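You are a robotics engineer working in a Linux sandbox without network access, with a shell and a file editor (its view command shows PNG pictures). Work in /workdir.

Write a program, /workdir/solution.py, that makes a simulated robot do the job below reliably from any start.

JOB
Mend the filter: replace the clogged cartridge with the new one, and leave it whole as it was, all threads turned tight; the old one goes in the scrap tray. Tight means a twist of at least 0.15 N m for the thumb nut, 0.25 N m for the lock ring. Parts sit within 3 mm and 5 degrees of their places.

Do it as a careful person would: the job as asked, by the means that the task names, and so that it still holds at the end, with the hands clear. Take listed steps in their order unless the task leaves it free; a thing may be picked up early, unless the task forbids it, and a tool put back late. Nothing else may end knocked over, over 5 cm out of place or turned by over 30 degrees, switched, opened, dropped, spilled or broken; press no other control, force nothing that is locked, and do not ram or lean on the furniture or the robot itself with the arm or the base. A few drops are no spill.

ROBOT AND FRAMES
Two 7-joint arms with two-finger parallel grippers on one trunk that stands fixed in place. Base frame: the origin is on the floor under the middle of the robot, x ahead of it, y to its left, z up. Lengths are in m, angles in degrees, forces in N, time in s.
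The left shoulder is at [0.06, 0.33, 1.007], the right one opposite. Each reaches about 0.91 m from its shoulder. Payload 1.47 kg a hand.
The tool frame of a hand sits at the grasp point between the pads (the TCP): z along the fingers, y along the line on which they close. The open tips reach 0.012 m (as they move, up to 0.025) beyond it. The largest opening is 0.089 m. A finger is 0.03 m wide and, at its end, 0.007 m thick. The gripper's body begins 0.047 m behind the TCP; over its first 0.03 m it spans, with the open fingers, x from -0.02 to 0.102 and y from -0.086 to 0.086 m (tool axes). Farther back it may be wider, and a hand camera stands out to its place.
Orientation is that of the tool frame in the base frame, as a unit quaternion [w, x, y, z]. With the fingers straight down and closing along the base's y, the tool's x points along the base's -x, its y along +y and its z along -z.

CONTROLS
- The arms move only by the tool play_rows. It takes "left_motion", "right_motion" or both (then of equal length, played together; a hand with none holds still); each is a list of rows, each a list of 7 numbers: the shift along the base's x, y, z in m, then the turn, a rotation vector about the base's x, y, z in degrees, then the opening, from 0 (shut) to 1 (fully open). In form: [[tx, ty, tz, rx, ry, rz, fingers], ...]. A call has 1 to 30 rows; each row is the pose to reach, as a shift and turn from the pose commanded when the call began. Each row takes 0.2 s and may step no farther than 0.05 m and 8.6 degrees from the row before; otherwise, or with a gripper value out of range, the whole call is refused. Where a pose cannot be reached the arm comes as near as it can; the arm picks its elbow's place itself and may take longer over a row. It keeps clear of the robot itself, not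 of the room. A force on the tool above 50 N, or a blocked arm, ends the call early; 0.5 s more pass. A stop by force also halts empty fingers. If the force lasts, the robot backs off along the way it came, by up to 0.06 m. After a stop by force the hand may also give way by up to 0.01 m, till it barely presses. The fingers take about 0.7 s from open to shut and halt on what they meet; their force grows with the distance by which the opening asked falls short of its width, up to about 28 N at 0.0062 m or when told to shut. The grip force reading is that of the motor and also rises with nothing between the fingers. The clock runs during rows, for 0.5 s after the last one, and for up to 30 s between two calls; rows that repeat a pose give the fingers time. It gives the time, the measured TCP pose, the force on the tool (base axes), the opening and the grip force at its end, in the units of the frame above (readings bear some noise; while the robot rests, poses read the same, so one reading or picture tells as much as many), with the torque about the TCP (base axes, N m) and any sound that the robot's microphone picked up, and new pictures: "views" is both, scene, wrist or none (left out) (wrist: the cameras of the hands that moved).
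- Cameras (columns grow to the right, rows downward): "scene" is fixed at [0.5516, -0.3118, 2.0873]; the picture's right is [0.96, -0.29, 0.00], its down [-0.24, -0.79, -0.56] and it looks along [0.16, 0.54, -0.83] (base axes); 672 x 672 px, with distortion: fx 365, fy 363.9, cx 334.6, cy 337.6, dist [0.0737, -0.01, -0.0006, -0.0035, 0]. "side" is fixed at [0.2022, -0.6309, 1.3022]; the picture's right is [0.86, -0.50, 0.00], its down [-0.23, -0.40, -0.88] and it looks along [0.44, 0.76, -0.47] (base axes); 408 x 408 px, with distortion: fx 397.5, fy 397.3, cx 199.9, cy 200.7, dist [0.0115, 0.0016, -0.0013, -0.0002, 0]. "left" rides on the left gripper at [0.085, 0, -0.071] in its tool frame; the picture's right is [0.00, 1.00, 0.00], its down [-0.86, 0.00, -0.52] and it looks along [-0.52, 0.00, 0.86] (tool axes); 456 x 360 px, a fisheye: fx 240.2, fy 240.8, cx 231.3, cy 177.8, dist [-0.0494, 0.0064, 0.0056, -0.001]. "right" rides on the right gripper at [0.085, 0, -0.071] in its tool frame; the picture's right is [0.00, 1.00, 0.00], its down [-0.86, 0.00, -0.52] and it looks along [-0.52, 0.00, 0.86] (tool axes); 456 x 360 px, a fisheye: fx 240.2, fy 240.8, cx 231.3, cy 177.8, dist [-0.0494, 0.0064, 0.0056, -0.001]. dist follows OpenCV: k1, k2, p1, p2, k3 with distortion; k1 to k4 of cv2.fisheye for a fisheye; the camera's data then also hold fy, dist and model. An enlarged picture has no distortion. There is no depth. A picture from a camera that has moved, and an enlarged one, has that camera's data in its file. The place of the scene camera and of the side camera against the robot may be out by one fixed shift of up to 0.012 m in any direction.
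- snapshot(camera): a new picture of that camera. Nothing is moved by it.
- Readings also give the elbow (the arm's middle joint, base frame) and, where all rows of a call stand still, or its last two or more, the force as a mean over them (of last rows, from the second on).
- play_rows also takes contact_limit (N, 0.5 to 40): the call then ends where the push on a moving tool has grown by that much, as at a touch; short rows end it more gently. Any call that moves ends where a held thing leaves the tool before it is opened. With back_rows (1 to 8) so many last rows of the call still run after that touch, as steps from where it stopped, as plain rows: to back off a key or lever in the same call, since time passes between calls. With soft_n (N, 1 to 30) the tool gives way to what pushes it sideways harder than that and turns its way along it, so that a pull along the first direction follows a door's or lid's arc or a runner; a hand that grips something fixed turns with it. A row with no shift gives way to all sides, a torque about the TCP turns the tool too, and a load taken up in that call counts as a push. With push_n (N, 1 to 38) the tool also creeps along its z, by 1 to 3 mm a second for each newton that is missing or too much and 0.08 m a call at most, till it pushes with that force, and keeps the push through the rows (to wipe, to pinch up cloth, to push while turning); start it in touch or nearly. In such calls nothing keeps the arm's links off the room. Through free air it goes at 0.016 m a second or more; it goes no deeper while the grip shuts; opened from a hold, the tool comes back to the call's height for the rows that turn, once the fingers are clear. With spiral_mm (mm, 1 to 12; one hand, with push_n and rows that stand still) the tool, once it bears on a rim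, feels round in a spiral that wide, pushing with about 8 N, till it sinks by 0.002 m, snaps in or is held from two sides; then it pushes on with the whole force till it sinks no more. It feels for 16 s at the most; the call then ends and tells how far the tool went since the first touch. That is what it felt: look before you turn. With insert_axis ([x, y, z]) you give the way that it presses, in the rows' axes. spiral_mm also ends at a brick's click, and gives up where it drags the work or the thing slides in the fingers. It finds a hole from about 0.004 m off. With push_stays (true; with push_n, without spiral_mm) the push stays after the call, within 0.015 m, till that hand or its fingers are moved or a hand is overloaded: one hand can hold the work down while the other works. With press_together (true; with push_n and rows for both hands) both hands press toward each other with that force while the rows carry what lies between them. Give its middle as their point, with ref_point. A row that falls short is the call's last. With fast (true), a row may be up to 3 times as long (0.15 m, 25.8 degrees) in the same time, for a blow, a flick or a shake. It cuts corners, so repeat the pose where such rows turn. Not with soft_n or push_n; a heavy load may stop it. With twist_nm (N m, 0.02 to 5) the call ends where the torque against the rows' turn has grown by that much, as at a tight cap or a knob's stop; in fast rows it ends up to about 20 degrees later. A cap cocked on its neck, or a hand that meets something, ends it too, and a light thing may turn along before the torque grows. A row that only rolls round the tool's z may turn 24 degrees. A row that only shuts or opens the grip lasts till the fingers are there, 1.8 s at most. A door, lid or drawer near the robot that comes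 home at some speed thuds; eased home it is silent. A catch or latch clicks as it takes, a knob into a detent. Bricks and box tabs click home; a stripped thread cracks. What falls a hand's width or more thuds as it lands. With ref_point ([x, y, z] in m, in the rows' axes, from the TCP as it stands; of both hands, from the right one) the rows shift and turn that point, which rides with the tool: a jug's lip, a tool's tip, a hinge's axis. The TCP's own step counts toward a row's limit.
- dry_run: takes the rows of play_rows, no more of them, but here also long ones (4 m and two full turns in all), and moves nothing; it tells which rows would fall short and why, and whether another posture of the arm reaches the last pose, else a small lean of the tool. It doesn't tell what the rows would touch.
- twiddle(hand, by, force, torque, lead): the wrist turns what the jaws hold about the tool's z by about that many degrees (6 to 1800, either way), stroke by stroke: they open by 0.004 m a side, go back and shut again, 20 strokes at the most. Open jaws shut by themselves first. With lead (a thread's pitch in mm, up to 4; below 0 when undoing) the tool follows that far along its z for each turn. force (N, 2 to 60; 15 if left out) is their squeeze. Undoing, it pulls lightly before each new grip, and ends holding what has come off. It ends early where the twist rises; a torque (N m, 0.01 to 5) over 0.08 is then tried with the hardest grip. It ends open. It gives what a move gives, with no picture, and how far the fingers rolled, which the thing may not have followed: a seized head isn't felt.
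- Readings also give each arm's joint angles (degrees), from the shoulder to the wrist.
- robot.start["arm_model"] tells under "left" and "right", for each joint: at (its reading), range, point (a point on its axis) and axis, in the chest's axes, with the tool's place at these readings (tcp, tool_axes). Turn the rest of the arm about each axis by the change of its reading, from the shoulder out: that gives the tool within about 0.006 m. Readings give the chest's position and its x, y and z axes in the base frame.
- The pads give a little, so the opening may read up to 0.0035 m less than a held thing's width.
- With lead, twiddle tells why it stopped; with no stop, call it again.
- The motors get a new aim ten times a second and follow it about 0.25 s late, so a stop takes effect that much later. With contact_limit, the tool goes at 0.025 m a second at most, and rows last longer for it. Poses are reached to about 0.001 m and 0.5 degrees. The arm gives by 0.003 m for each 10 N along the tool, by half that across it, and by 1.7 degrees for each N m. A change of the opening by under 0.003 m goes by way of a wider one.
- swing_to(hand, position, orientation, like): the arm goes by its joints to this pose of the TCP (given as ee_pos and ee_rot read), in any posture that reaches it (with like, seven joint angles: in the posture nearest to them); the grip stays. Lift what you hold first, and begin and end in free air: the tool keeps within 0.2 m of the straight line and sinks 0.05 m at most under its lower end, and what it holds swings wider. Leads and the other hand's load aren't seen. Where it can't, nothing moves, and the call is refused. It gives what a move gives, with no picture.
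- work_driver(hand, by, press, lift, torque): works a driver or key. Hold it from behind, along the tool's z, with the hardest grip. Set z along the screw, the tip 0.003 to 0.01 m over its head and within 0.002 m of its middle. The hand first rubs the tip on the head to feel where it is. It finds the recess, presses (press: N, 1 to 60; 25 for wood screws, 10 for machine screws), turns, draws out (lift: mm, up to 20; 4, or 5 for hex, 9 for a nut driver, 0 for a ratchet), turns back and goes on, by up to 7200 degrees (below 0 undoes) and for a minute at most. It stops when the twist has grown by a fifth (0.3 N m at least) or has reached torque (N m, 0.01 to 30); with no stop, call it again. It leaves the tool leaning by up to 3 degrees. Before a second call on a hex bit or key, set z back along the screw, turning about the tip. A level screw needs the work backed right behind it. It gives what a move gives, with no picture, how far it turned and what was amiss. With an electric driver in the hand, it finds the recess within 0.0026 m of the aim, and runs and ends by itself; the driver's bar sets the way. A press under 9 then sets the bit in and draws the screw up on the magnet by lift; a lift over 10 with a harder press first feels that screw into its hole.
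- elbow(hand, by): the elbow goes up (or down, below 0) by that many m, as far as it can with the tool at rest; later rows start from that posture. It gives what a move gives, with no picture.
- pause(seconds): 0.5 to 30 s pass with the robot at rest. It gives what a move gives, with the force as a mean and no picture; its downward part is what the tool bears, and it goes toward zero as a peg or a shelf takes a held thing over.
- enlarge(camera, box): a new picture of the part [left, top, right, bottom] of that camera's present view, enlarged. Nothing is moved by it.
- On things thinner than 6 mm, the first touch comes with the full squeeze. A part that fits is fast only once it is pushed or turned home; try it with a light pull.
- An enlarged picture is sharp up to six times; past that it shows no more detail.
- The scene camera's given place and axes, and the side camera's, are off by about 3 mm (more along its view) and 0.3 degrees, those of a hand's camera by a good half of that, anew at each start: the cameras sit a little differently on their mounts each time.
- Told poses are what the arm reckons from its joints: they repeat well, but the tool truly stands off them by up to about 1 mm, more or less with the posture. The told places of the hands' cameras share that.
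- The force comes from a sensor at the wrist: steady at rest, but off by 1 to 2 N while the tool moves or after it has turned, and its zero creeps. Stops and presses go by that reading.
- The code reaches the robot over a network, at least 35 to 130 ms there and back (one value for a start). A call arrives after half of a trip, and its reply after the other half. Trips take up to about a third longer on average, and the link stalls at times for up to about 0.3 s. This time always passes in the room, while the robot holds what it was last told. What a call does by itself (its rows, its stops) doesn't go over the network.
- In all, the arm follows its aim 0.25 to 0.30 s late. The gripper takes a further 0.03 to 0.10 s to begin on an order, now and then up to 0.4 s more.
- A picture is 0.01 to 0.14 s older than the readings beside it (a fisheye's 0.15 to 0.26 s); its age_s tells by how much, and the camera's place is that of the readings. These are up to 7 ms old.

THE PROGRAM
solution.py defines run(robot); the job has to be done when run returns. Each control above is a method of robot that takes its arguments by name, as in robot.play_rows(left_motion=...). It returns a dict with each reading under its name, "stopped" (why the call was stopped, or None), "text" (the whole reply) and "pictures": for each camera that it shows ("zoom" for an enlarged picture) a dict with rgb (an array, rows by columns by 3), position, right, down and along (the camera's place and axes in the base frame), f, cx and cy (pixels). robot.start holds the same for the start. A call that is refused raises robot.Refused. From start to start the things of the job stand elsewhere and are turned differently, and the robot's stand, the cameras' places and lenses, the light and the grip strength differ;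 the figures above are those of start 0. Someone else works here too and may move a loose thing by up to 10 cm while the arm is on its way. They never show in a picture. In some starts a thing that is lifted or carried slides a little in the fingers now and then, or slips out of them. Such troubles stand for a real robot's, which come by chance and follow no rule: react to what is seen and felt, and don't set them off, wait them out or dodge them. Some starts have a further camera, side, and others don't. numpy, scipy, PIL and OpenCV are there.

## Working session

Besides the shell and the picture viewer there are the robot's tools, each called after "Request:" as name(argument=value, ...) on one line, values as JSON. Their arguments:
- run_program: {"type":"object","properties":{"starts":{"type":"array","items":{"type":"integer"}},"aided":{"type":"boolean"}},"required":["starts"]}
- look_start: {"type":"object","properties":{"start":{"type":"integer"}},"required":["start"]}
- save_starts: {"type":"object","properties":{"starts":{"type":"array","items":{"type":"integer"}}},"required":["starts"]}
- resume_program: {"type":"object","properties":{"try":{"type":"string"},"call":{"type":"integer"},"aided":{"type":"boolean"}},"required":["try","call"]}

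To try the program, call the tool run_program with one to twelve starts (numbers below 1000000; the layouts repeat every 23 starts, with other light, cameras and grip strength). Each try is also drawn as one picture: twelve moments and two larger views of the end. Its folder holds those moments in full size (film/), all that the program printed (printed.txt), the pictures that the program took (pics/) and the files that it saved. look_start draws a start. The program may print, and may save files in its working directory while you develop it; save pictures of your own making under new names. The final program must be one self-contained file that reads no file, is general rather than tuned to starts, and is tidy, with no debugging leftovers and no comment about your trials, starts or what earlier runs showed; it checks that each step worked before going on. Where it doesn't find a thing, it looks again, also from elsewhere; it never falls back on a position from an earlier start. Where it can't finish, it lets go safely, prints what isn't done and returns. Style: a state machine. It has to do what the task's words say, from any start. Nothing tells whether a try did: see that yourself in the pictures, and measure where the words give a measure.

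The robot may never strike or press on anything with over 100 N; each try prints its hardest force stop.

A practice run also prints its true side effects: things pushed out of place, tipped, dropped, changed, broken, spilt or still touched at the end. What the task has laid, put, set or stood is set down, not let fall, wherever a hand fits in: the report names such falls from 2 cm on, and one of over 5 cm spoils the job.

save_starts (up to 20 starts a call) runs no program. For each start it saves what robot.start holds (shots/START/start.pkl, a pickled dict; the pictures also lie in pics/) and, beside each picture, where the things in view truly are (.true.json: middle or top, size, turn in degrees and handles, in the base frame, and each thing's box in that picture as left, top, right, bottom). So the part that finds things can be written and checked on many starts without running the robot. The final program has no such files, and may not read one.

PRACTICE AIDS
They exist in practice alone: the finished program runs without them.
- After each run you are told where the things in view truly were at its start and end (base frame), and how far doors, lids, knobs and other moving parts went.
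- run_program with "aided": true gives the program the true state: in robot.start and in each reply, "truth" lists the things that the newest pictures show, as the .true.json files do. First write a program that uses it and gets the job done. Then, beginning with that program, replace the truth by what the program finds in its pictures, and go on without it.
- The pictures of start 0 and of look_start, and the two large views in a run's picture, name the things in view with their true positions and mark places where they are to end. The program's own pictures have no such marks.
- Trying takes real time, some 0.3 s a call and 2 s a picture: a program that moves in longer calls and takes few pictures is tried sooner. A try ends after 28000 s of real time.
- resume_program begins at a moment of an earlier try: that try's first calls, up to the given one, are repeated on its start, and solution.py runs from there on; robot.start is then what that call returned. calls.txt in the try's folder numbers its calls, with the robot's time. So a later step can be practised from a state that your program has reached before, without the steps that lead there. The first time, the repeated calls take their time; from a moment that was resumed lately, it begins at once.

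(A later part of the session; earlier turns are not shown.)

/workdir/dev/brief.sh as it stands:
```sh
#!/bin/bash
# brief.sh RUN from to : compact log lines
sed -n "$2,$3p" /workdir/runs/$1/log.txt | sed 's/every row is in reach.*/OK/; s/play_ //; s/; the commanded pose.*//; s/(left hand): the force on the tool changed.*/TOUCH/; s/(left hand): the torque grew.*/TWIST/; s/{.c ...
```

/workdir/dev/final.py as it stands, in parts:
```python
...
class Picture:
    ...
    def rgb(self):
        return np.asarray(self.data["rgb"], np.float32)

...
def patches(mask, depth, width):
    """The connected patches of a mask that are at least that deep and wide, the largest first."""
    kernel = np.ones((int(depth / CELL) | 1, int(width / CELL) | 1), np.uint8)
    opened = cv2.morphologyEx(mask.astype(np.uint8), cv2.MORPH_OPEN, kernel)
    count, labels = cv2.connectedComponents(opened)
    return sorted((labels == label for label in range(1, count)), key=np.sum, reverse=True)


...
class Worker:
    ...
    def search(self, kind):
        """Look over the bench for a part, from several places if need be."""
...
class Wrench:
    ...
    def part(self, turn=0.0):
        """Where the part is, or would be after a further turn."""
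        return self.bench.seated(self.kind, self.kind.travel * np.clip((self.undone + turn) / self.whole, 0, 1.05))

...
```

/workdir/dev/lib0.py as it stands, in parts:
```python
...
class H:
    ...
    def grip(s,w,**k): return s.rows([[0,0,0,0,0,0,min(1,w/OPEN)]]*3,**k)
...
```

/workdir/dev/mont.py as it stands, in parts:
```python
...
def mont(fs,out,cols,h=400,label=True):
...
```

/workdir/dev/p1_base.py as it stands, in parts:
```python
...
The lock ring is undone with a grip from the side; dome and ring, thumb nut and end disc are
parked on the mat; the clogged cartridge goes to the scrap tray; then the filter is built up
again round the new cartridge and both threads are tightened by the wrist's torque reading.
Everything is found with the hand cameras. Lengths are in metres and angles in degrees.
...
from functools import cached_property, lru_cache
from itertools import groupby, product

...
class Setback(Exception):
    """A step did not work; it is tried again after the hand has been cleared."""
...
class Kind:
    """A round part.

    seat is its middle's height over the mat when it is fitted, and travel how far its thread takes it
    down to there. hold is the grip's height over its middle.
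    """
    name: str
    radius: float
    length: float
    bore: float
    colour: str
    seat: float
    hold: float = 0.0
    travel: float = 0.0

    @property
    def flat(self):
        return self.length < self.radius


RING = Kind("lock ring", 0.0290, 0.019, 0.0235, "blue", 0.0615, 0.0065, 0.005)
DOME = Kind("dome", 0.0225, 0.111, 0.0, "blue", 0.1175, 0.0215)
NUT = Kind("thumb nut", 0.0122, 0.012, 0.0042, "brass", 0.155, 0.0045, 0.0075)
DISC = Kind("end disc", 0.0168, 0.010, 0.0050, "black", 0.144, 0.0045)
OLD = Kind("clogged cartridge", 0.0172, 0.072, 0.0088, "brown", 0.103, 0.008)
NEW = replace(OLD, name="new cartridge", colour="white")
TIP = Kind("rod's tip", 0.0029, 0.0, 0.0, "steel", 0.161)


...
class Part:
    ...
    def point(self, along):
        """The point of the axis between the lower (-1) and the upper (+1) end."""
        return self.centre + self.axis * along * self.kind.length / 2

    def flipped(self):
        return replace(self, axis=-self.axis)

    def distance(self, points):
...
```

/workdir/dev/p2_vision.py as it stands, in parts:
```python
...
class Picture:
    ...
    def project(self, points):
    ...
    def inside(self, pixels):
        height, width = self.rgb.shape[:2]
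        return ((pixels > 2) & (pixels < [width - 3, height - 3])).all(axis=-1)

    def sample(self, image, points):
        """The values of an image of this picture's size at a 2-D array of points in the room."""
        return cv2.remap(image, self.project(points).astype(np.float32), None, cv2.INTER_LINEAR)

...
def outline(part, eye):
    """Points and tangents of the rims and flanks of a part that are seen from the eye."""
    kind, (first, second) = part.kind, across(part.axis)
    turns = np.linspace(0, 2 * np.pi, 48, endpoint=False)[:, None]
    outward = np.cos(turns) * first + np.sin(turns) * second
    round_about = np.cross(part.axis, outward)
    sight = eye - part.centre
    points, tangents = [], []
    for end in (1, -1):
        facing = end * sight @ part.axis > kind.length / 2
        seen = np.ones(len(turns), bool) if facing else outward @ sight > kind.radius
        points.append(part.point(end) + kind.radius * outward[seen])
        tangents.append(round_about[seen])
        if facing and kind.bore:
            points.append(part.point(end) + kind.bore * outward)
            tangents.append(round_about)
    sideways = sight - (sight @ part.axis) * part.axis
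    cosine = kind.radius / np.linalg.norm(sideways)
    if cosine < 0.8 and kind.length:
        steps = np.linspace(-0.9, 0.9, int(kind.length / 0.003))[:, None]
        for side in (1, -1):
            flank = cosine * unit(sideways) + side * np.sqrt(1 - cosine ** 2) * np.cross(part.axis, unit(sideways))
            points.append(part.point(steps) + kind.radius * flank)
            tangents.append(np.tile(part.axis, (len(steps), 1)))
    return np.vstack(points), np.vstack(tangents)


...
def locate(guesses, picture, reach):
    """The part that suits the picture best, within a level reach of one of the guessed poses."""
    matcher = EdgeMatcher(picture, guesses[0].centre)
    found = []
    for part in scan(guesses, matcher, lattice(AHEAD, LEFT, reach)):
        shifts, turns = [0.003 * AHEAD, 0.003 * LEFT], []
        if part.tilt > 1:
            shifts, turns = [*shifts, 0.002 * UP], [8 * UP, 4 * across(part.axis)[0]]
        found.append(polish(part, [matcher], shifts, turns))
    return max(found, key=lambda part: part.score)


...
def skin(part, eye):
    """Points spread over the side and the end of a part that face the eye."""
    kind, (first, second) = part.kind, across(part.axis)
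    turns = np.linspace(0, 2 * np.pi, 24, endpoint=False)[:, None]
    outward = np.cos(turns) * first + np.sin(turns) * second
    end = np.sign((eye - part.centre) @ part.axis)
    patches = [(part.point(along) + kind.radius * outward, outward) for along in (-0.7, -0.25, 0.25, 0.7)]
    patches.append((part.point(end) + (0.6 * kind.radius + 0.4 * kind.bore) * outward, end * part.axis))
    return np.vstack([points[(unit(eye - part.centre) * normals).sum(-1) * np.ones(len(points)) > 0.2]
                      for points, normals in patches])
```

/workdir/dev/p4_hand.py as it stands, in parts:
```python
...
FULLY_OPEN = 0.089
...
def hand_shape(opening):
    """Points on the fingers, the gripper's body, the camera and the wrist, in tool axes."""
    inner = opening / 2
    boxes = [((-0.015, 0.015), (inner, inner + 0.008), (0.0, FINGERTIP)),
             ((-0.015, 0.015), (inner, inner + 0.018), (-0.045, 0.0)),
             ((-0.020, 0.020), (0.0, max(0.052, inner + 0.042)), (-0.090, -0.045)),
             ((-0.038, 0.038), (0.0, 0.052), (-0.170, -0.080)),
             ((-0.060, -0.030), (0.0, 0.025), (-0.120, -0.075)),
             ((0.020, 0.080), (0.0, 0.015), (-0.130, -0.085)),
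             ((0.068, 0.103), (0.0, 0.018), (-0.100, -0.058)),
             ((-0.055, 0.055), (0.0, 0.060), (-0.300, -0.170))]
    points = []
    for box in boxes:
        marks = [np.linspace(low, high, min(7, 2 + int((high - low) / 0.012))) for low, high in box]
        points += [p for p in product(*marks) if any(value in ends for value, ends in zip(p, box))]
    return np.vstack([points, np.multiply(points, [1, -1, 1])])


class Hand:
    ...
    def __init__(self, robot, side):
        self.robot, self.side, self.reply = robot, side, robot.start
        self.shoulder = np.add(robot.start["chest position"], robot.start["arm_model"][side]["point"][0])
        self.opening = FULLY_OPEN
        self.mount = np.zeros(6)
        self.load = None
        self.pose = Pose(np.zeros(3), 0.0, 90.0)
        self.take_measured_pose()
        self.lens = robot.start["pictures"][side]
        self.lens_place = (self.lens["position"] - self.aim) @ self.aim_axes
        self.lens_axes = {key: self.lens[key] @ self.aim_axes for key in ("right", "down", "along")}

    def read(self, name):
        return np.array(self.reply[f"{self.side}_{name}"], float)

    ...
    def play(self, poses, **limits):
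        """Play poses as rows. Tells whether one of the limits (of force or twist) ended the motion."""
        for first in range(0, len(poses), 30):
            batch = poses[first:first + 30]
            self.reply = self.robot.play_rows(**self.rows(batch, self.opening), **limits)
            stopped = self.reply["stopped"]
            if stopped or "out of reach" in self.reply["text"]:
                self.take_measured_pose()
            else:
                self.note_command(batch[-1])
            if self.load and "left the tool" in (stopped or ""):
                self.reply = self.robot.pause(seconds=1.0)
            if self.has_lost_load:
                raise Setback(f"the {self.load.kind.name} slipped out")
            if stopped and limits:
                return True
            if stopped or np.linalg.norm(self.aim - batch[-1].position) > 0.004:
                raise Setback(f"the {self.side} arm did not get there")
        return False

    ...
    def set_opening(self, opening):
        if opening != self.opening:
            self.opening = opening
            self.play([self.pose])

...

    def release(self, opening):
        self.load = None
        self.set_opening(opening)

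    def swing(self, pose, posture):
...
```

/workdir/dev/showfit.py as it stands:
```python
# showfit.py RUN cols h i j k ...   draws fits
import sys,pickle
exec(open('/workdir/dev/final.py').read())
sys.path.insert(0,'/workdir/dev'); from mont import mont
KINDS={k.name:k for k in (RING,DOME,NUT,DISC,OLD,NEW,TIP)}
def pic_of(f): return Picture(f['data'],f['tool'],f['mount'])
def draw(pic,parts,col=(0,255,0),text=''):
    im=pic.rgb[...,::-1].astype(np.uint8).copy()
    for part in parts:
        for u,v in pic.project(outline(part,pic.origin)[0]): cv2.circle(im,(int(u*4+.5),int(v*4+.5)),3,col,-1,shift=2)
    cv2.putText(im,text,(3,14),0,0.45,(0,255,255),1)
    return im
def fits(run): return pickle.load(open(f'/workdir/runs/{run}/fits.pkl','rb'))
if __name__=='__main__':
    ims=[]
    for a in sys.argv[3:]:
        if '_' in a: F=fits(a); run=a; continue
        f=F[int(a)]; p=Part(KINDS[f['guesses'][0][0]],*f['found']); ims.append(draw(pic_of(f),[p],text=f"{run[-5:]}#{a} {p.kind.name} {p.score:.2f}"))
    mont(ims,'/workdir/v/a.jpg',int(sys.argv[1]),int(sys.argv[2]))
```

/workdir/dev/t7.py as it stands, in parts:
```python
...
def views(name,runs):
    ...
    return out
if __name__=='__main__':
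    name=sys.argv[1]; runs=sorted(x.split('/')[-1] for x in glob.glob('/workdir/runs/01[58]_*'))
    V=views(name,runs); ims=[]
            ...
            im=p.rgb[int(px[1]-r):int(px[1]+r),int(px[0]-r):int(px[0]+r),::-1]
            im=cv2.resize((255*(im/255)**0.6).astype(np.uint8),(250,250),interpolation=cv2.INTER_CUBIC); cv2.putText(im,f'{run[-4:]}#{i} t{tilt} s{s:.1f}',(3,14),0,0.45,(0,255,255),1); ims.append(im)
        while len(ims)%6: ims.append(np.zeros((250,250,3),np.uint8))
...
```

View /workdir/v/a.jpg

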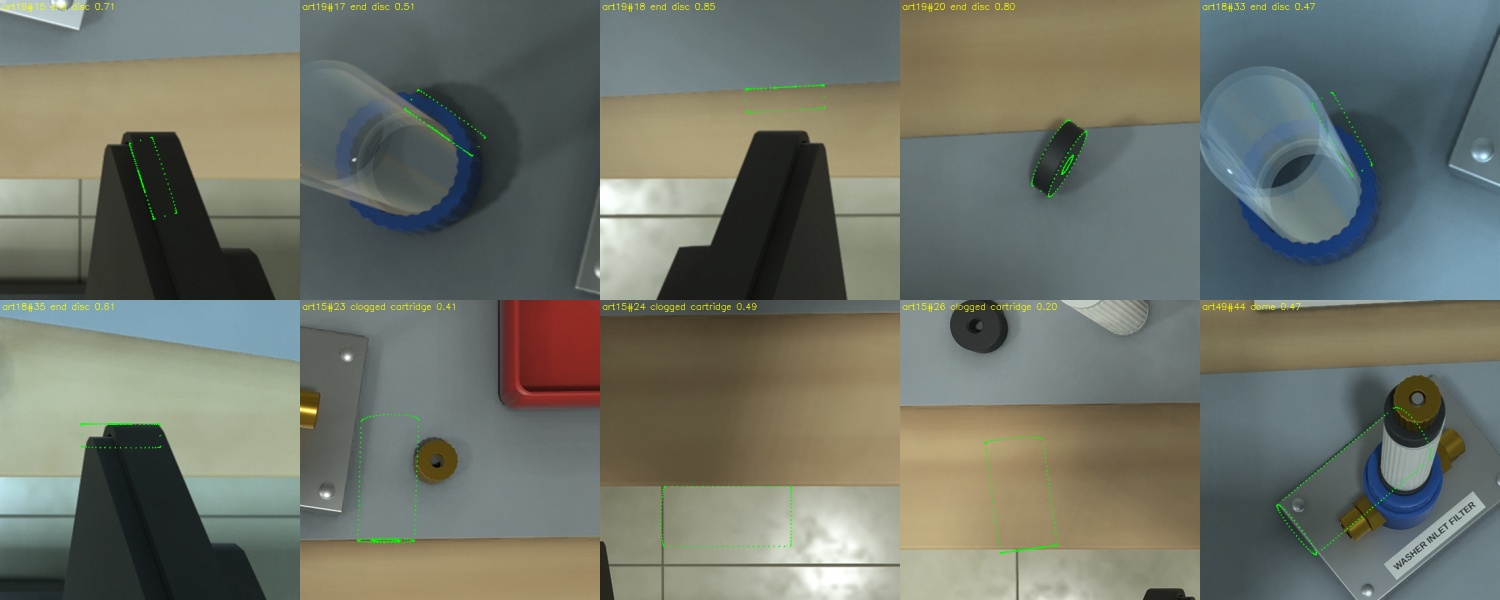

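```bash
cd /workdir && grep -l "left the tool" runs/*/log.txt runs/*/printed.txt 2>/dev/null | head -30; for r in runs/*/log.txt; do grep -n "left the tool" $r | sed "s|^|$r |" | cut -c1-210; done | head; python3 - <<'EOF'
import glob,pickle,numpy as np,re
# slides: held fit 'moved' values
for r in sorted(glob.glob('/workdir/runs/01[3-8]*/log.txt')):
    L=open(r).read().split('\n'); out=[]
    for i,l in enumerate(L):
        if 'FIT#' in l and 'tip' not in l and i and ('tip' in L[i-1]) and 'thread_on' in L[i-2]:
            out.append(re.search(r'FIT#\d+ (\w+)',l).group(1)+':'+re.search(r'moved=([\d.]+)',l).group(1)+'/'+re.search(r'score=([\d.]+)',l).group(1))
    if out: print(r.split('/')[-2],*out)
EOF
```

```text
runs/013_start22/log.txt
runs/018_start55/log.txt
runs/010_start33/printed.txt
runs/013_start22/log.txt 355:291 play_ move<set_down<park<put_on t=525.3 p=[0.6999, 0.3824, 0.9086] h=4.2 a=90.7 F=[-0.1, 0.7, -1.9] Tz=-0.01 w=0.0 q=[1, 38, -8, 73, 5, 70, -3] heard: thud stopped in row 12 (le
runs/018_start55/log.txt 401:343 play_ set_opening<shut_on<take<pick t=663.3 p=[0.7089, 0.2454, 0.9345] h=-7.2 a=90.0 F=[-0.5, 0.1, 1.3] Tz=0.01 w=0.0 q=[18, 41, -18, 66, 12, 75, -6] stopped in row 1 (left hand
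runs/018_start55/log.txt 411:350 play_ set_opening<shut_on<take<pick t=670.9 p=[0.7076, 0.2436, 0.9344] h=-7.3 a=89.9 F=[-0.2, 0.7, 1.4] Tz=0.0 w=0.0 q=[18, 40, -18, 66, 12, 75, -5] stopped in row 1 (left hand)
013_start22 new:0.9/0.33 end:0.3/0.61 end:0.3/0.61
015_start0 new:0.5/0.54 end:1.0/0.59 thumb:0.1/0.69 lock:0.9/0.50
015_start13 new:0.5/0.51 end:1.2/0.64 thumb:0.6/0.67 lock:0.6/0.52
015_start21 new:0.5/0.54 end:1.3/0.60 end:1.2/0.59 thumb:0.8/0.67 lock:1.1/0.53
015_start22 new:0.4/0.49 end:0.8/0.63 thumb:0.3/0.67 lock:0.8/0.55
015_start3 new:0.8/0.52 end:0.2/0.58 thumb:0.5/0.74 lock:1.9/0.53
018_start15 new:0.1/0.55
018_start16 new:1.1/0.48 end:1.4/0.57 thumb:0.2/0.63 lock:0.6/0.52
018_start18 new:0.3/0.49
018_start20 new:0.3/0.52 end:0.3/0.60
018_start49 new:0.7/0.48 end:0.2/0.60 thumb:0.4/0.70
018_start51 new:0.1/0.50 new:0.3/0.54 end:0.2/0.59 thumb:2.4/0.58 thumb:0.3/0.69 lock:0.9/0.48
018_start53 new:0.2/0.57
018_start55 new:0.4/0.52 end:1.5/0.58 thumb:0.4/0.70
018_start57 new:0.4/0.52
```

```bash
cd /workdir && grep -n "!!!!!" runs/015_start*/log.txt runs/013_start*/log.txt runs/016_start*/log.txt runs/014*/log.txt runs/017*/log.txt| cut -c1-140; n=$(grep -n '!!!!!' runs/015_start22/log.txt | head -1 | cut -d: -f1); W=230 dev/brief.sh 015_start22 $((n-4)) $((n+9)); grep -n "left the tool" runs/010_start33/printed.txt | cut -c1-260; W=230 dev/brief.sh 013_start22 352 356;  n=$(grep -n 'FIT#.*thumb nut.*moved=2.4' runs/018_start51/log.txt | head -1 | cut -d: -f1); W=200 dev/brief.sh 018_start51 $((n-9)) $n
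```

```text
runs/015_start22/log.txt:267:!!!!! fit_nut Setback the thumb nut slipped out
runs/015_start3/log.txt:366:!!!!! tighten_ring Setback the left arm did not get there
runs/015_start3/log.txt:371:!!!!! tighten_ring Setback the left arm did not get there
runs/015_start3/log.txt:375:!!!!! tighten_ring Setback the left arm did not get there
runs/015_start3/log.txt:379:!!!!! tighten_ring Setback the left arm did not get there
runs/015_start3/log.txt:383:!!!!! tighten_ring Setback the left arm did not get there
runs/015_start3/log.txt:387:!!!!! tighten_ring Setback the left arm did not get there
runs/015_start3/log.txt:391:!!!!! tighten_ring Setback the left arm did not get there
runs/015_start3/log.txt:395:!!!!! tighten_ring Setback the left arm did not get there
runs/015_start3/log.txt:399:!!!!! tighten_ring Setback the left arm did not get there
runs/015_start3/log.txt:403:!!!!! tighten_ring Setback the left arm did not get there
runs/013_start21/log.txt:33:!!!!! calibrate Setback the rod's tip was not recognised
runs/013_start21/log.txt:57:!!!!! calibrate Setback the rod's tip was not recognised
runs/013_start21/log.txt:81:!!!!! calibrate Setback the rod's tip was not recognised
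runs/013_start21/log.txt:105:!!!!! calibrate Setback the rod's tip was not recognised
runs/013_start21/log.txt:129:!!!!! calibrate Setback the rod's tip was not recognised
runs/013_start21/log.txt:153:!!!!! calibrate Setback the rod's tip was not recognised
runs/013_start21/log.txt:301:!!!!! park_nut Setback the thumb nut does not come free
runs/013_start21/log.txt:310:!!!!! park_nut Setback the thumb nut does not come free
runs/013_start21/log.txt:319:!!!!! park_nut Setback the thumb nut does not come free
runs/013_start21/log.txt:328:!!!!! park_nut Setback the thumb nut does not come free
runs/013_start21/log.txt:337:!!!!! park_nut Setback the thumb nut does not come free
runs/013_start21/log.txt:346:!!!!! park_nut Setback the thumb nut does not come free
runs/013_start21/log.txt:355:!!!!! park_nut Setback the thumb nut does not come free
runs/013_start21/log.txt:364:!!!!! park_nut Setback the thumb nut does not come free
runs/013_start21/log.txt:373:!!!!! park_nut Setback the thumb nut does not come free
runs/013_start21/log.txt:382:!!!!! park_nut Setback the thumb nut does not come free
runs/013_start22/log.txt:33:!!!!! calibrate Setback the rod's tip was not recognised
runs/013_start22/log.txt:61:!!!!! undo_ring Refused it found no way there; nothing moved
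runs/013_start22/log.txt:219:!!!!! park_nut Setback the thumb nut slipped out
runs/013_start22/log.txt:356:!!!!! fit_disc Setback the end disc slipped out
runs/013_start22/log.txt:400:!!!!! fit_disc Setback the end disc keeps eluding the hand
runs/013_start22/log.txt:443:!!!!! fit_disc Setback the end disc keeps eluding the hand
runs/013_start22/log.txt:486:!!!!! fit_disc Setback the end disc keeps eluding the hand
runs/013_start22/log.txt:529:!!!!! fit_disc Setback the end disc keeps eluding the hand
runs/013_start22/log.txt:572:!!!!! fit_disc Setback the end disc keeps eluding the hand
runs/013_start22/log.txt:615:!!!!! fit_disc Setback the end disc keeps eluding the hand
runs/013_start22/log.txt:658:!!!!! fit_disc Setback the end disc keeps eluding the hand
runs/013_start22/log.txt:701:!!!!! fit_disc Setback the end disc keeps eluding the hand
runs/013_start3/log.txt:33:!!!!! calibrate Setback the rod's tip was not recognised
runs/013_start3/log.txt:57:!!!!! calibrate Setback the rod's tip was not recognised
runs/013_start3/log.txt:81:!!!!! calibrate Setback the rod's tip was not recognised
runs/013_start3/log.txt:105:!!!!! calibrate Setback the rod's tip was not recognised
runs/013_start3/log.txt:129:!!!!! calibrate Setback the rod's tip was not recognised
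runs/013_start3/log.txt:153:!!!!! calibrate Setback the rod's tip was not recognised
runs/013_start3/log.txt:177:!!!!! calibrate Setback the rod's tip was not recognised
runs/013_start3/log.txt:201:!!!!! calibrate Setback the rod's tip was not recognised
runs/013_start3/log.txt:225:!!!!! calibrate Setback the rod's tip was not recognised
runs/013_start3/log.txt:249:!!!!! calibrate Setback the rod's tip was not recognised
runs/016_start1/log.txt:99:!!!!! park_dome Setback the dome slipped out
runs/016_start10/log.txt:101:!!!!! park_dome Setback the dome slipped out
runs/016_start11/log.txt:101:!!!!! park_dome Setback the dome slipped out
runs/016_start12/log.txt:101:!!!!! park_dome Setback the dome slipped out
runs/016_start14/log.txt:99:!!!!! park_dome Setback the dome slipped out
runs/016_start2/log.txt:99:!!!!! park_dome Setback the dome slipped out
runs/016_start4/log.txt:99:!!!!! park_dome Setback the dome slipped out
runs/016_start5/log.txt:35:!!!!! calibrate Setback the views of the rod do not agree
runs/016_start5/log.txt:125:!!!!! park_dome Setback the dome slipped out
runs/016_start6/log.txt:101:!!!!! park_dome Setback the dome slipped out
runs/016_start7/log.txt:101:!!!!! park_dome Setback the dome slipped out
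runs/016_start8/log.txt:99:!!!!! park_dome Setback the dome slipped out
runs/016_start9/log.txt:99:!!!!! park_dome Setback the dome slipped out
220 enlar look<thread_on<put_on<fit_nut 
      FIT#27 thumb nut c=[0.5607 0.3794 0.7555] tilt=0 hd=0 score=0.65 moved=0.7 true=[0.56,0.379,0.755] tilt 0 err=[0.7 0.4 0.5] 0.1s
221 feel<lift<thread_on<put_on t=405.5 p=[0.5601,0.3804,0.7921] h=6.0 a=89.8 F=[-0.1,-0.2,-0.4] Tz=-0.01 w=0.0231
222 move<lift<thread_on<put_on t=407.7 p=[0.5597,0.3797,0.9675] h=5.8 a=89.8 F=[0.1,0.3,-0.1] Tz=0.0 w=0.0 heard: thud
!!!!! fit_nut Setback the thumb nut slipped out
223 set_opening<release<recover t=408.9 p=[0.5597,0.3797,0.9674] h=5.8 a=89.8 F=[0.1,0.0,-0.1] Tz=0.0 w=0.0399
224 move<recover t=409.8 p=[0.5597,0.3797,0.9674] h=5.8 a=89.8 F=[0.0,0.0,-0.1] Tz=0.0 w=0.0399
===== fit_nut t 409.8 call 224
225 move<overview<search<pick t=411.0 p=[0.5604,0.3793,1.0302] h=5.8 a=89.7 F=[0.0,0.2,-0.2] Tz=-0.01 w=0.0399
226 swing swing<overview<search<pick t=412.4 p=[0.53,0.1801,1.1196] h=0.3 a=60.1 F=[0.0,0.3,0.0] Tz=-0.04 w=0.0399
227 snaps snapshot<overview<search<pick 
228 enlar look<search<pick<thread_on 
      FIT#28 thumb nut c=[0.5605 0.3788 0.7555] tilt=0 hd=0 score=0.77 moved=6.4 true=[0.562,0.38,0.755] tilt 0 err=[-1.5 -1.2  0.5] 0.7s
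229 dry_r reaches<choose<pick<thread_on OK
5:LOST t=38.8 p=[0.5894 0.4431 0.9796] z=[ 0.494  0.089 -0.865] yaw=-169.7 F=[ 0.  -0.5 -0.2] T=[ 0.08 -0.03  0.03] w=0.0 ff=22.4 q=[  6.  -4. -18. 132.  -0.  22.  -2.] stop=stopped in row 4 (left hand): the held thing left the tool; the commanded pose is now 
6:     >> left joints allow a turn about the tool's z of: [170.0, -180.0] | heard: thud | stopped in row 4 (left hand): the held thing left the tool; the commanded pose is now the measured one
288 move<feel<thread_on<put_on t=520.6 p=[0.6312,0.2414,0.9361] h=-8.9 a=89.9 F=[0.1,-0.1,0.7] Tz=-0.01 w=0.0337 stopped in row 8 TOUCH
289 move<thread_on<put_on<fit_disc t=521.8 p=[0.6313,0.2423,0.9653] h=-8.9 a=90.1 F=[0.3,-0.1,0.1] Tz=-0.01 w=0.0337
290 dry_r reaches<choose<park<put_on OK
291 move<set_down<park<put_on t=525.3 p=[0.6999,0.3824,0.9086] h=4.2 a=90.7 F=[-0.1,0.7,-1.9] Tz=-0.01 w=0.0 heard: thud stopped in row 12 (left hand): the held thing left the tool
!!!!! fit_disc Setback the end disc slipped out
291 feel<take<pick<thread_on t=582.3 p=[0.5795,0.42,0.7764] h=9.9 a=89.9 F=[0.0,0.0,0.0] Tz=0.01 w=0.0399
292 set_opening<shut_on<take<pick t=583.6 p=[0.5796,0.4199,0.7766] h=9.9 a=89.9 F=[-0.1,-0.4,0.0] Tz=0.0 w=0.0231
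293 enlar look<thread_on<put_on<fit_nut 
      FIT#61 thumb nut c=[0.5799 0.4207 0.7551] tilt=0 hd=0 score=0.70 moved=0.8 true=[0.58,0.42,0.755] tilt 0 err=[-0.1  0.7  0.1] 0.1s
294 feel<lift<thread_on<put_on t=585.4 p=[0.5801,0.42,0.7916] h=9.9 a=89.9 F=[0.0,0.2,-0.4] Tz=0.0 w=0.0231
295 move<lift<thread_on<put_on t=588.5 p=[0.5798,0.4197,0.967] h=9.9 a=89.9 F=[0.1,-0.1,-0.5] Tz=0.0 w=0.0231
296 move<thread_on<put_on<fit_nut t=592.9 p=[0.6783,0.2239,0.9663] h=-9.8 a=90.1 F=[0.1,-0.1,-0.2] Tz=-0.01 w=0.0231
297 enlar look<thread_on<put_on<fit_nut 
      FIT#62 rod's tip c=[0.7026 0.2206 0.91  ] tilt=0 hd=0 score=0.78 moved=0.1 true=[0.703,0.22,0.829] tilt 0 err=[-0.4  0.6 81. ] 0.1s
      FIT#63 thumb nut c=[0.6812 0.2247 0.9448] tilt=0 hd=0 score=0.58 moved=2.4 true=[0.678,0.224,0.941] tilt 0 err=[3.2 0.7 3.8] 0.1sgrep: runs/014*/log.txt: No such file or directory
```

```bash
cd /workdir && cat > dev/t8.py <<'EOF'
exec(open('/workdir/dev/t7.py').read().split("if __name__=='__main__':\n    name")[0])
ims=[]
def add(V,n):
    for run,i,tilt,s,p,px,r,c in sorted(V,key=lambda v:-v[3])[::max(1,len(V)//n)][:n]:
        im=p.rgb[int(px[1]-r):int(px[1]+r),int(px[0]-r):int(px[0]+r),::-1]
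        im=cv2.resize((255*(im/255)**0.6).astype(np.uint8),(250,250),interpolation=cv2.INTER_CUBIC); cv2.putText(im,f'{run[-4:]}#{i} t{tilt} s{s:.1f}',(3,14),0,0.45,(0,255,255),1); ims.append(im)
runs=sorted(x.split('/')[-1] for x in glob.glob('/workdir/runs/01[358]_*'))
add([v for v in views('end disc',runs) if v[2]>30],6)
add([v for v in views('new cartridge',runs) if v[2]>30],6)
add([v for v in views('new cartridge',runs) if v[2]<30 and v[7][2]<.8],3)
add([v for v in views('clogged cartridge',runs) if v[7][2]<.8],3)
mont(ims,'/workdir/v/a.jpg',6,250)
EOF
python3 dev/t8.py; for r in runs/015_start*/log.txt runs/018_start{16,49,51}/log.txt; do grep -B1 "===== tighten_nut" $r | grep feel | cut -c1-250 | sed 's/q=\[[^]]*\]//' | cut -c1-170; done; grep -h "new cartridge" runs/015_start{13,21}/log.txt | grep -o "\] tilt [0-9]*" | tr '\n' ' '
```

```text
261 play_ feel<thread_on<put_on<fit_nut t=477.6 p=[0.6887, 0.1099, 0.9321] h=-19.5 a=90.0 F=[0.2, -0.5, 0.2] Tz=-0.01 w=0.0231  stopped in row 9 (left hand): the force on
227 play_ feel<thread_on<put_on<fit_nut t=417.5 p=[0.6753, 0.1191, 0.9328] h=-18.6 a=90.1 F=[0.4, 0.6, 0.1] Tz=0.03 w=0.0232  stopped in row 8 (left hand): the force on t
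254 play_ feel<thread_on<put_on<fit_nut t=447.7 p=[0.7217, 0.283, 0.933] h=-4.1 a=89.9 F=[0.4, 0.1, 0.3] Tz=0.0 w=0.0232  stopped in row 9 (left hand): the force on the t
242 play_ feel<thread_on<put_on<fit_nut t=435.0 p=[0.6285, 0.2371, 0.9337] h=-9.2 a=89.9 F=[-0.3, 0.0, 0.5] Tz=-0.02 w=0.0231  stopped in row 8 (left hand): the force on 
234 play_ feel<thread_on<put_on<fit_nut t=423.1 p=[0.7218, 0.1494, 0.9333] h=-15.1 a=89.7 F=[0.5, 0.3, -0.4] Tz=0.02 w=0.0244  stopped in row 8 (left hand): the force on 
459 play_ feel<thread_on<put_on<fit_nut t=938.2 p=[0.6473, 0.3681, 0.934] h=3.6 a=89.9 F=[0.2, 0.0, 0.3] Tz=0.0 w=0.0232  stopped in row 9 (left hand): the force on the t
293 play_ feel<thread_on<put_on<fit_nut t=517.6 p=[0.7239, 0.1488, 0.9325] h=-15.5 a=90.0 F=[-0.9, -0.2, 0.1] Tz=-0.01 w=0.0232  stopped in row 8 (left hand): the force o
317 play_ feel<thread_on<put_on<fit_nut t=626.3 p=[0.7029, 0.2198, 0.9326] h=-9.5 a=90.0 F=[-0.2, 0.0, -0.2] Tz=0.0 w=0.0231  stopped in row 9 (left hand): the force on t
] tilt 0 ] tilt 0 ] tilt 0 ] tilt 0 ] tilt 0 ] tilt 0 ] tilt 0 ] tilt 1 
```

View /workdir/v/a.jpg

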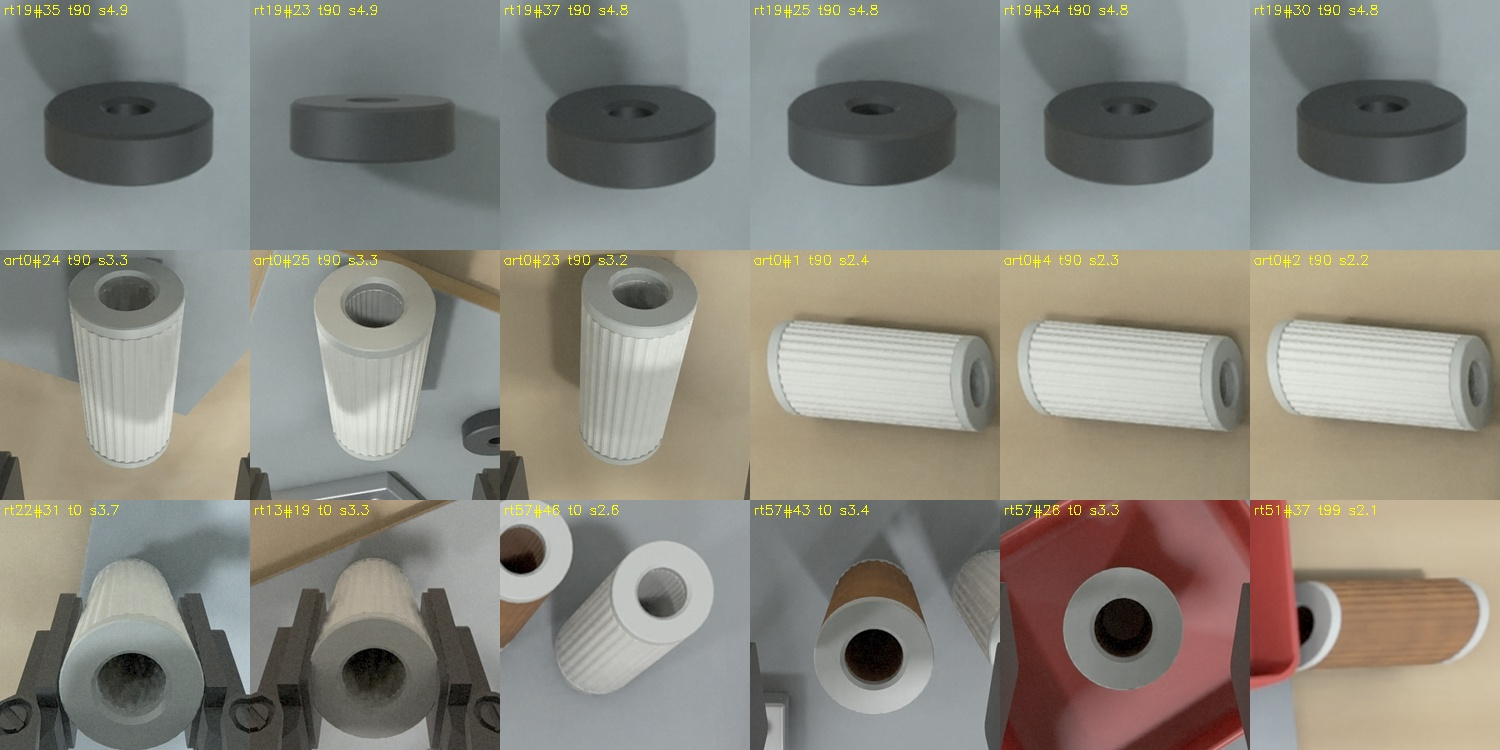

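```bash
cd /workdir && mkdir -p dev/old1 && cp dev/p*.py dev/old1/ && python3 - <<'EOF'
import re
def sub(path, old, new, count=1):
    s = open(path).read()
    assert s.count(old) >= 1, (path, old[:60])
    assert count != 1 or s.count(old) == 1, ('many', path, old[:60])
    open(path, 'w').write(s.replace(old, new))
p = 'dev/p1_base.py'
sub(p, "from itertools import groupby, product", "from heapq import heapify, heappop, heappush\nfrom itertools import groupby, islice, product")
sub(p, """    down to there. hold is the grip's height over its middle.
""", """    down to there. hold is the grip's height over its middle, and pitch the hand's slope in that grip.
""")
sub(p, "    hold: float = 0.0\n", "    hold: float = 0.0\n    pitch: float = 90.0\n")
sub(p, '''RING = Kind("lock ring", 0.0290, 0.019, 0.0235, "blue", 0.0615, 0.0065, 0.005)
DOME = Kind("dome", 0.0225, 0.111, 0.0, "blue", 0.1175, 0.0215)
NUT = Kind("thumb nut", 0.0122, 0.012, 0.0042, "brass", 0.155, 0.0045, 0.0075)
DISC = Kind("end disc", 0.0168, 0.010, 0.0050, "black", 0.144, 0.0045)
OLD = Kind("clogged cartridge", 0.0172, 0.072, 0.0088, "brown", 0.103, 0.008)
NEW = replace(OLD, name="new cartridge", colour="white")
TIP = Kind("rod's tip", 0.0029, 0.0, 0.0, "steel", 0.161)
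''', '''RING = Kind("lock ring", 0.0290, 0.019, 0.0235, "blue", seat=0.0615, hold=0.0065, pitch=10.0, travel=0.005)
DOME = Kind("dome", 0.0225, 0.111, 0.0, "blue", seat=0.1175, hold=0.0215, pitch=70.0)
NUT = Kind("thumb nut", 0.0122, 0.012, 0.0042, "brass", seat=0.155, hold=0.0045, travel=0.0075)
DISC = Kind("end disc", 0.0168, 0.010, 0.0050, "black", seat=0.144, hold=0.0045)
OLD = Kind("clogged cartridge", 0.0172, 0.072, 0.0088, "brown", seat=0.103, hold=0.008, pitch=50.0)
NEW = replace(OLD, name="new cartridge", colour="white", pitch=70.0)
TIP = Kind("rod's tip", 0.0029, 0.0, 0.0, "steel", seat=0.161)
''')
sub(p, '''    @property
    def tilt(self):
        return np.degrees(np.arccos(np.clip(self.axis[2], -1, 1)))
''', '''    @property
    def upright(self):
        return self.axis[2] > 0.7

    @property
    def lying(self):
        return abs(self.axis[2]) <= 0.7
''')
sub(p, '''    def flipped(self):
        return replace(self, axis=-self.axis)
''', '''    @property
    def spine(self):
        """Points all along its axis."""
        return self.point(np.linspace(-1, 1, 25)[:, None])

    def flipped(self):
        return replace(self, axis=-self.axis)

    @property
    def ways(self):
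        """The part, and the same end for end if its ends are alike."""
        return [self] if self.kind in (NUT, DOME) else [self, self.flipped()]
''')
p = 'dev/p2_vision.py'
sub(p, '''    def sample(self, image, points):''', '''    def shows(self, points):
        """Whether the points are in the picture, and not behind the open fingers or at the fisheye's rim."""
        right, down, along = np.moveaxis((points - self.data["position"]) @ self.lens_axes.T, -1, 0)
        return (down < 0.14 * along) & (np.hypot(right, down) < 1.35 * along) & self.inside(self.project(points))

    def sample(self, image, points):''')
sub(p, "facing = end * sight @ part.axis > kind.length / 2\n", "facing = end * sight @ part.axis > kind.length / 2 + 0.15 * np.linalg.norm(sight)\n")
sub(p, "        if part.tilt > 1:\n", "        if abs(part.axis[2]) < 0.9998:\n")
sub(p, '''    """Points spread over the side and the end of a part that face the eye."""''', '''    """Points spread over the side of a part, and over the end of a flat one, where these face the eye."""''')
sub(p, '''    patches.append((part.point(end) + (0.6 * kind.radius + 0.4 * kind.bore) * outward, end * part.axis))
''', '''    if kind.flat:
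        patches.append((part.point(end) + (0.6 * kind.radius + 0.4 * kind.bore) * outward, end * part.axis))
''')
p = 'dev/p4_hand.py'
sub(p, '''             ((-0.015, 0.015), (inner, inner + 0.018), (-0.045, 0.0)),
''', '''             ((-0.015, 0.015), (inner, inner + 0.018), (-0.018, 0.0)),
             ((-0.015, 0.015), (inner, inner + 0.032), (-0.045, -0.018)),
''')
sub(p, '''    def release(self, opening):
        self.load = None
        self.set_opening(opening)
''', '''    def release(self):
        self.load = None
        if self.opening == 0:
            self.set_opening(min(FULLY_OPEN, self.width + 0.018))
''')
sub(p, "        self.opening = FULLY_OPEN\n", "        self.mirror = np.array([1, np.sign(self.shoulder[1]), 1])\n        self.opening = FULLY_OPEN\n")
sub(p, """            if stopped or np.linalg.norm(self.aim - batch[-1].position) > 0.004:
                raise Setback(f"the {self.side} arm did not get there")""", """            if stopped or np.linalg.norm(self.aim - batch[-1].position) > 0.004:
                raise Setback(f"the {self.side} arm did not get there")""")
EOF
python3 - <<'EOF'
import json,glob
f=sorted(glob.glob('/workdir/runs/018_start19/pics/*zoom*.json'))[0]; print(f, open(f).read()[:600])
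EOF
ls runs/018_start19/pics | head -8; cat dev/t6.py | head -40
```

```text
/workdir/runs/018_start19/pics/005_zoom.json {"position": [0.5681, 0.1807, 1.2233], "right": [-0.0018, -1.0, -0.0003], "down": [-0.9998, 0.0018, 0.0196], "along": [-0.0196, 0.0003, -0.9998], "f": 895.8, "cx": 195.5, "cy": 329.9, "age_s": 0.178}
000_left.json
000_left.png
000_right.json
000_right.png
000_scene.json
000_scene.png
000_side.json
000_side.png
import sys; sys.path.insert(0,'/workdir/dev')
from showfit import *
import time
np.set_printoptions(precision=1,suppress=True)
for s in (10,11,6,7):
    P=pickle.load(open(f'/workdir/runs/016_start{s}/drop.pkl','rb')); D=P['D']
    pics=[Picture(d['data'],d['tool'],d['mount']) for d in D]
    B=Bench(pics[0]); vars(B).update(P['bench']); T=D[0]['truth']; rc=np.array(T['lock ring']['centre']); dc=np.array(T['filter dome']['centre'])
    H=list(B.hints(pics[0],DOME)); print(s,'hints',[int(1000*gap(pics[0].behind(h,rc[2]),rc)) for h in H])
    w=Worker(None,B); t=time.time(); dome=w.recognise(DOME,pics[1],H[0])
    print(' dome',1000*(dome.centre-dc),round(dome.tilt),round(heading_of(dome.axis)),round(heading_of(dc-rc)),round(dome.score,2),round(time.time()-t,1), round(B.colour_share(dome,pics[1]),2))
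```

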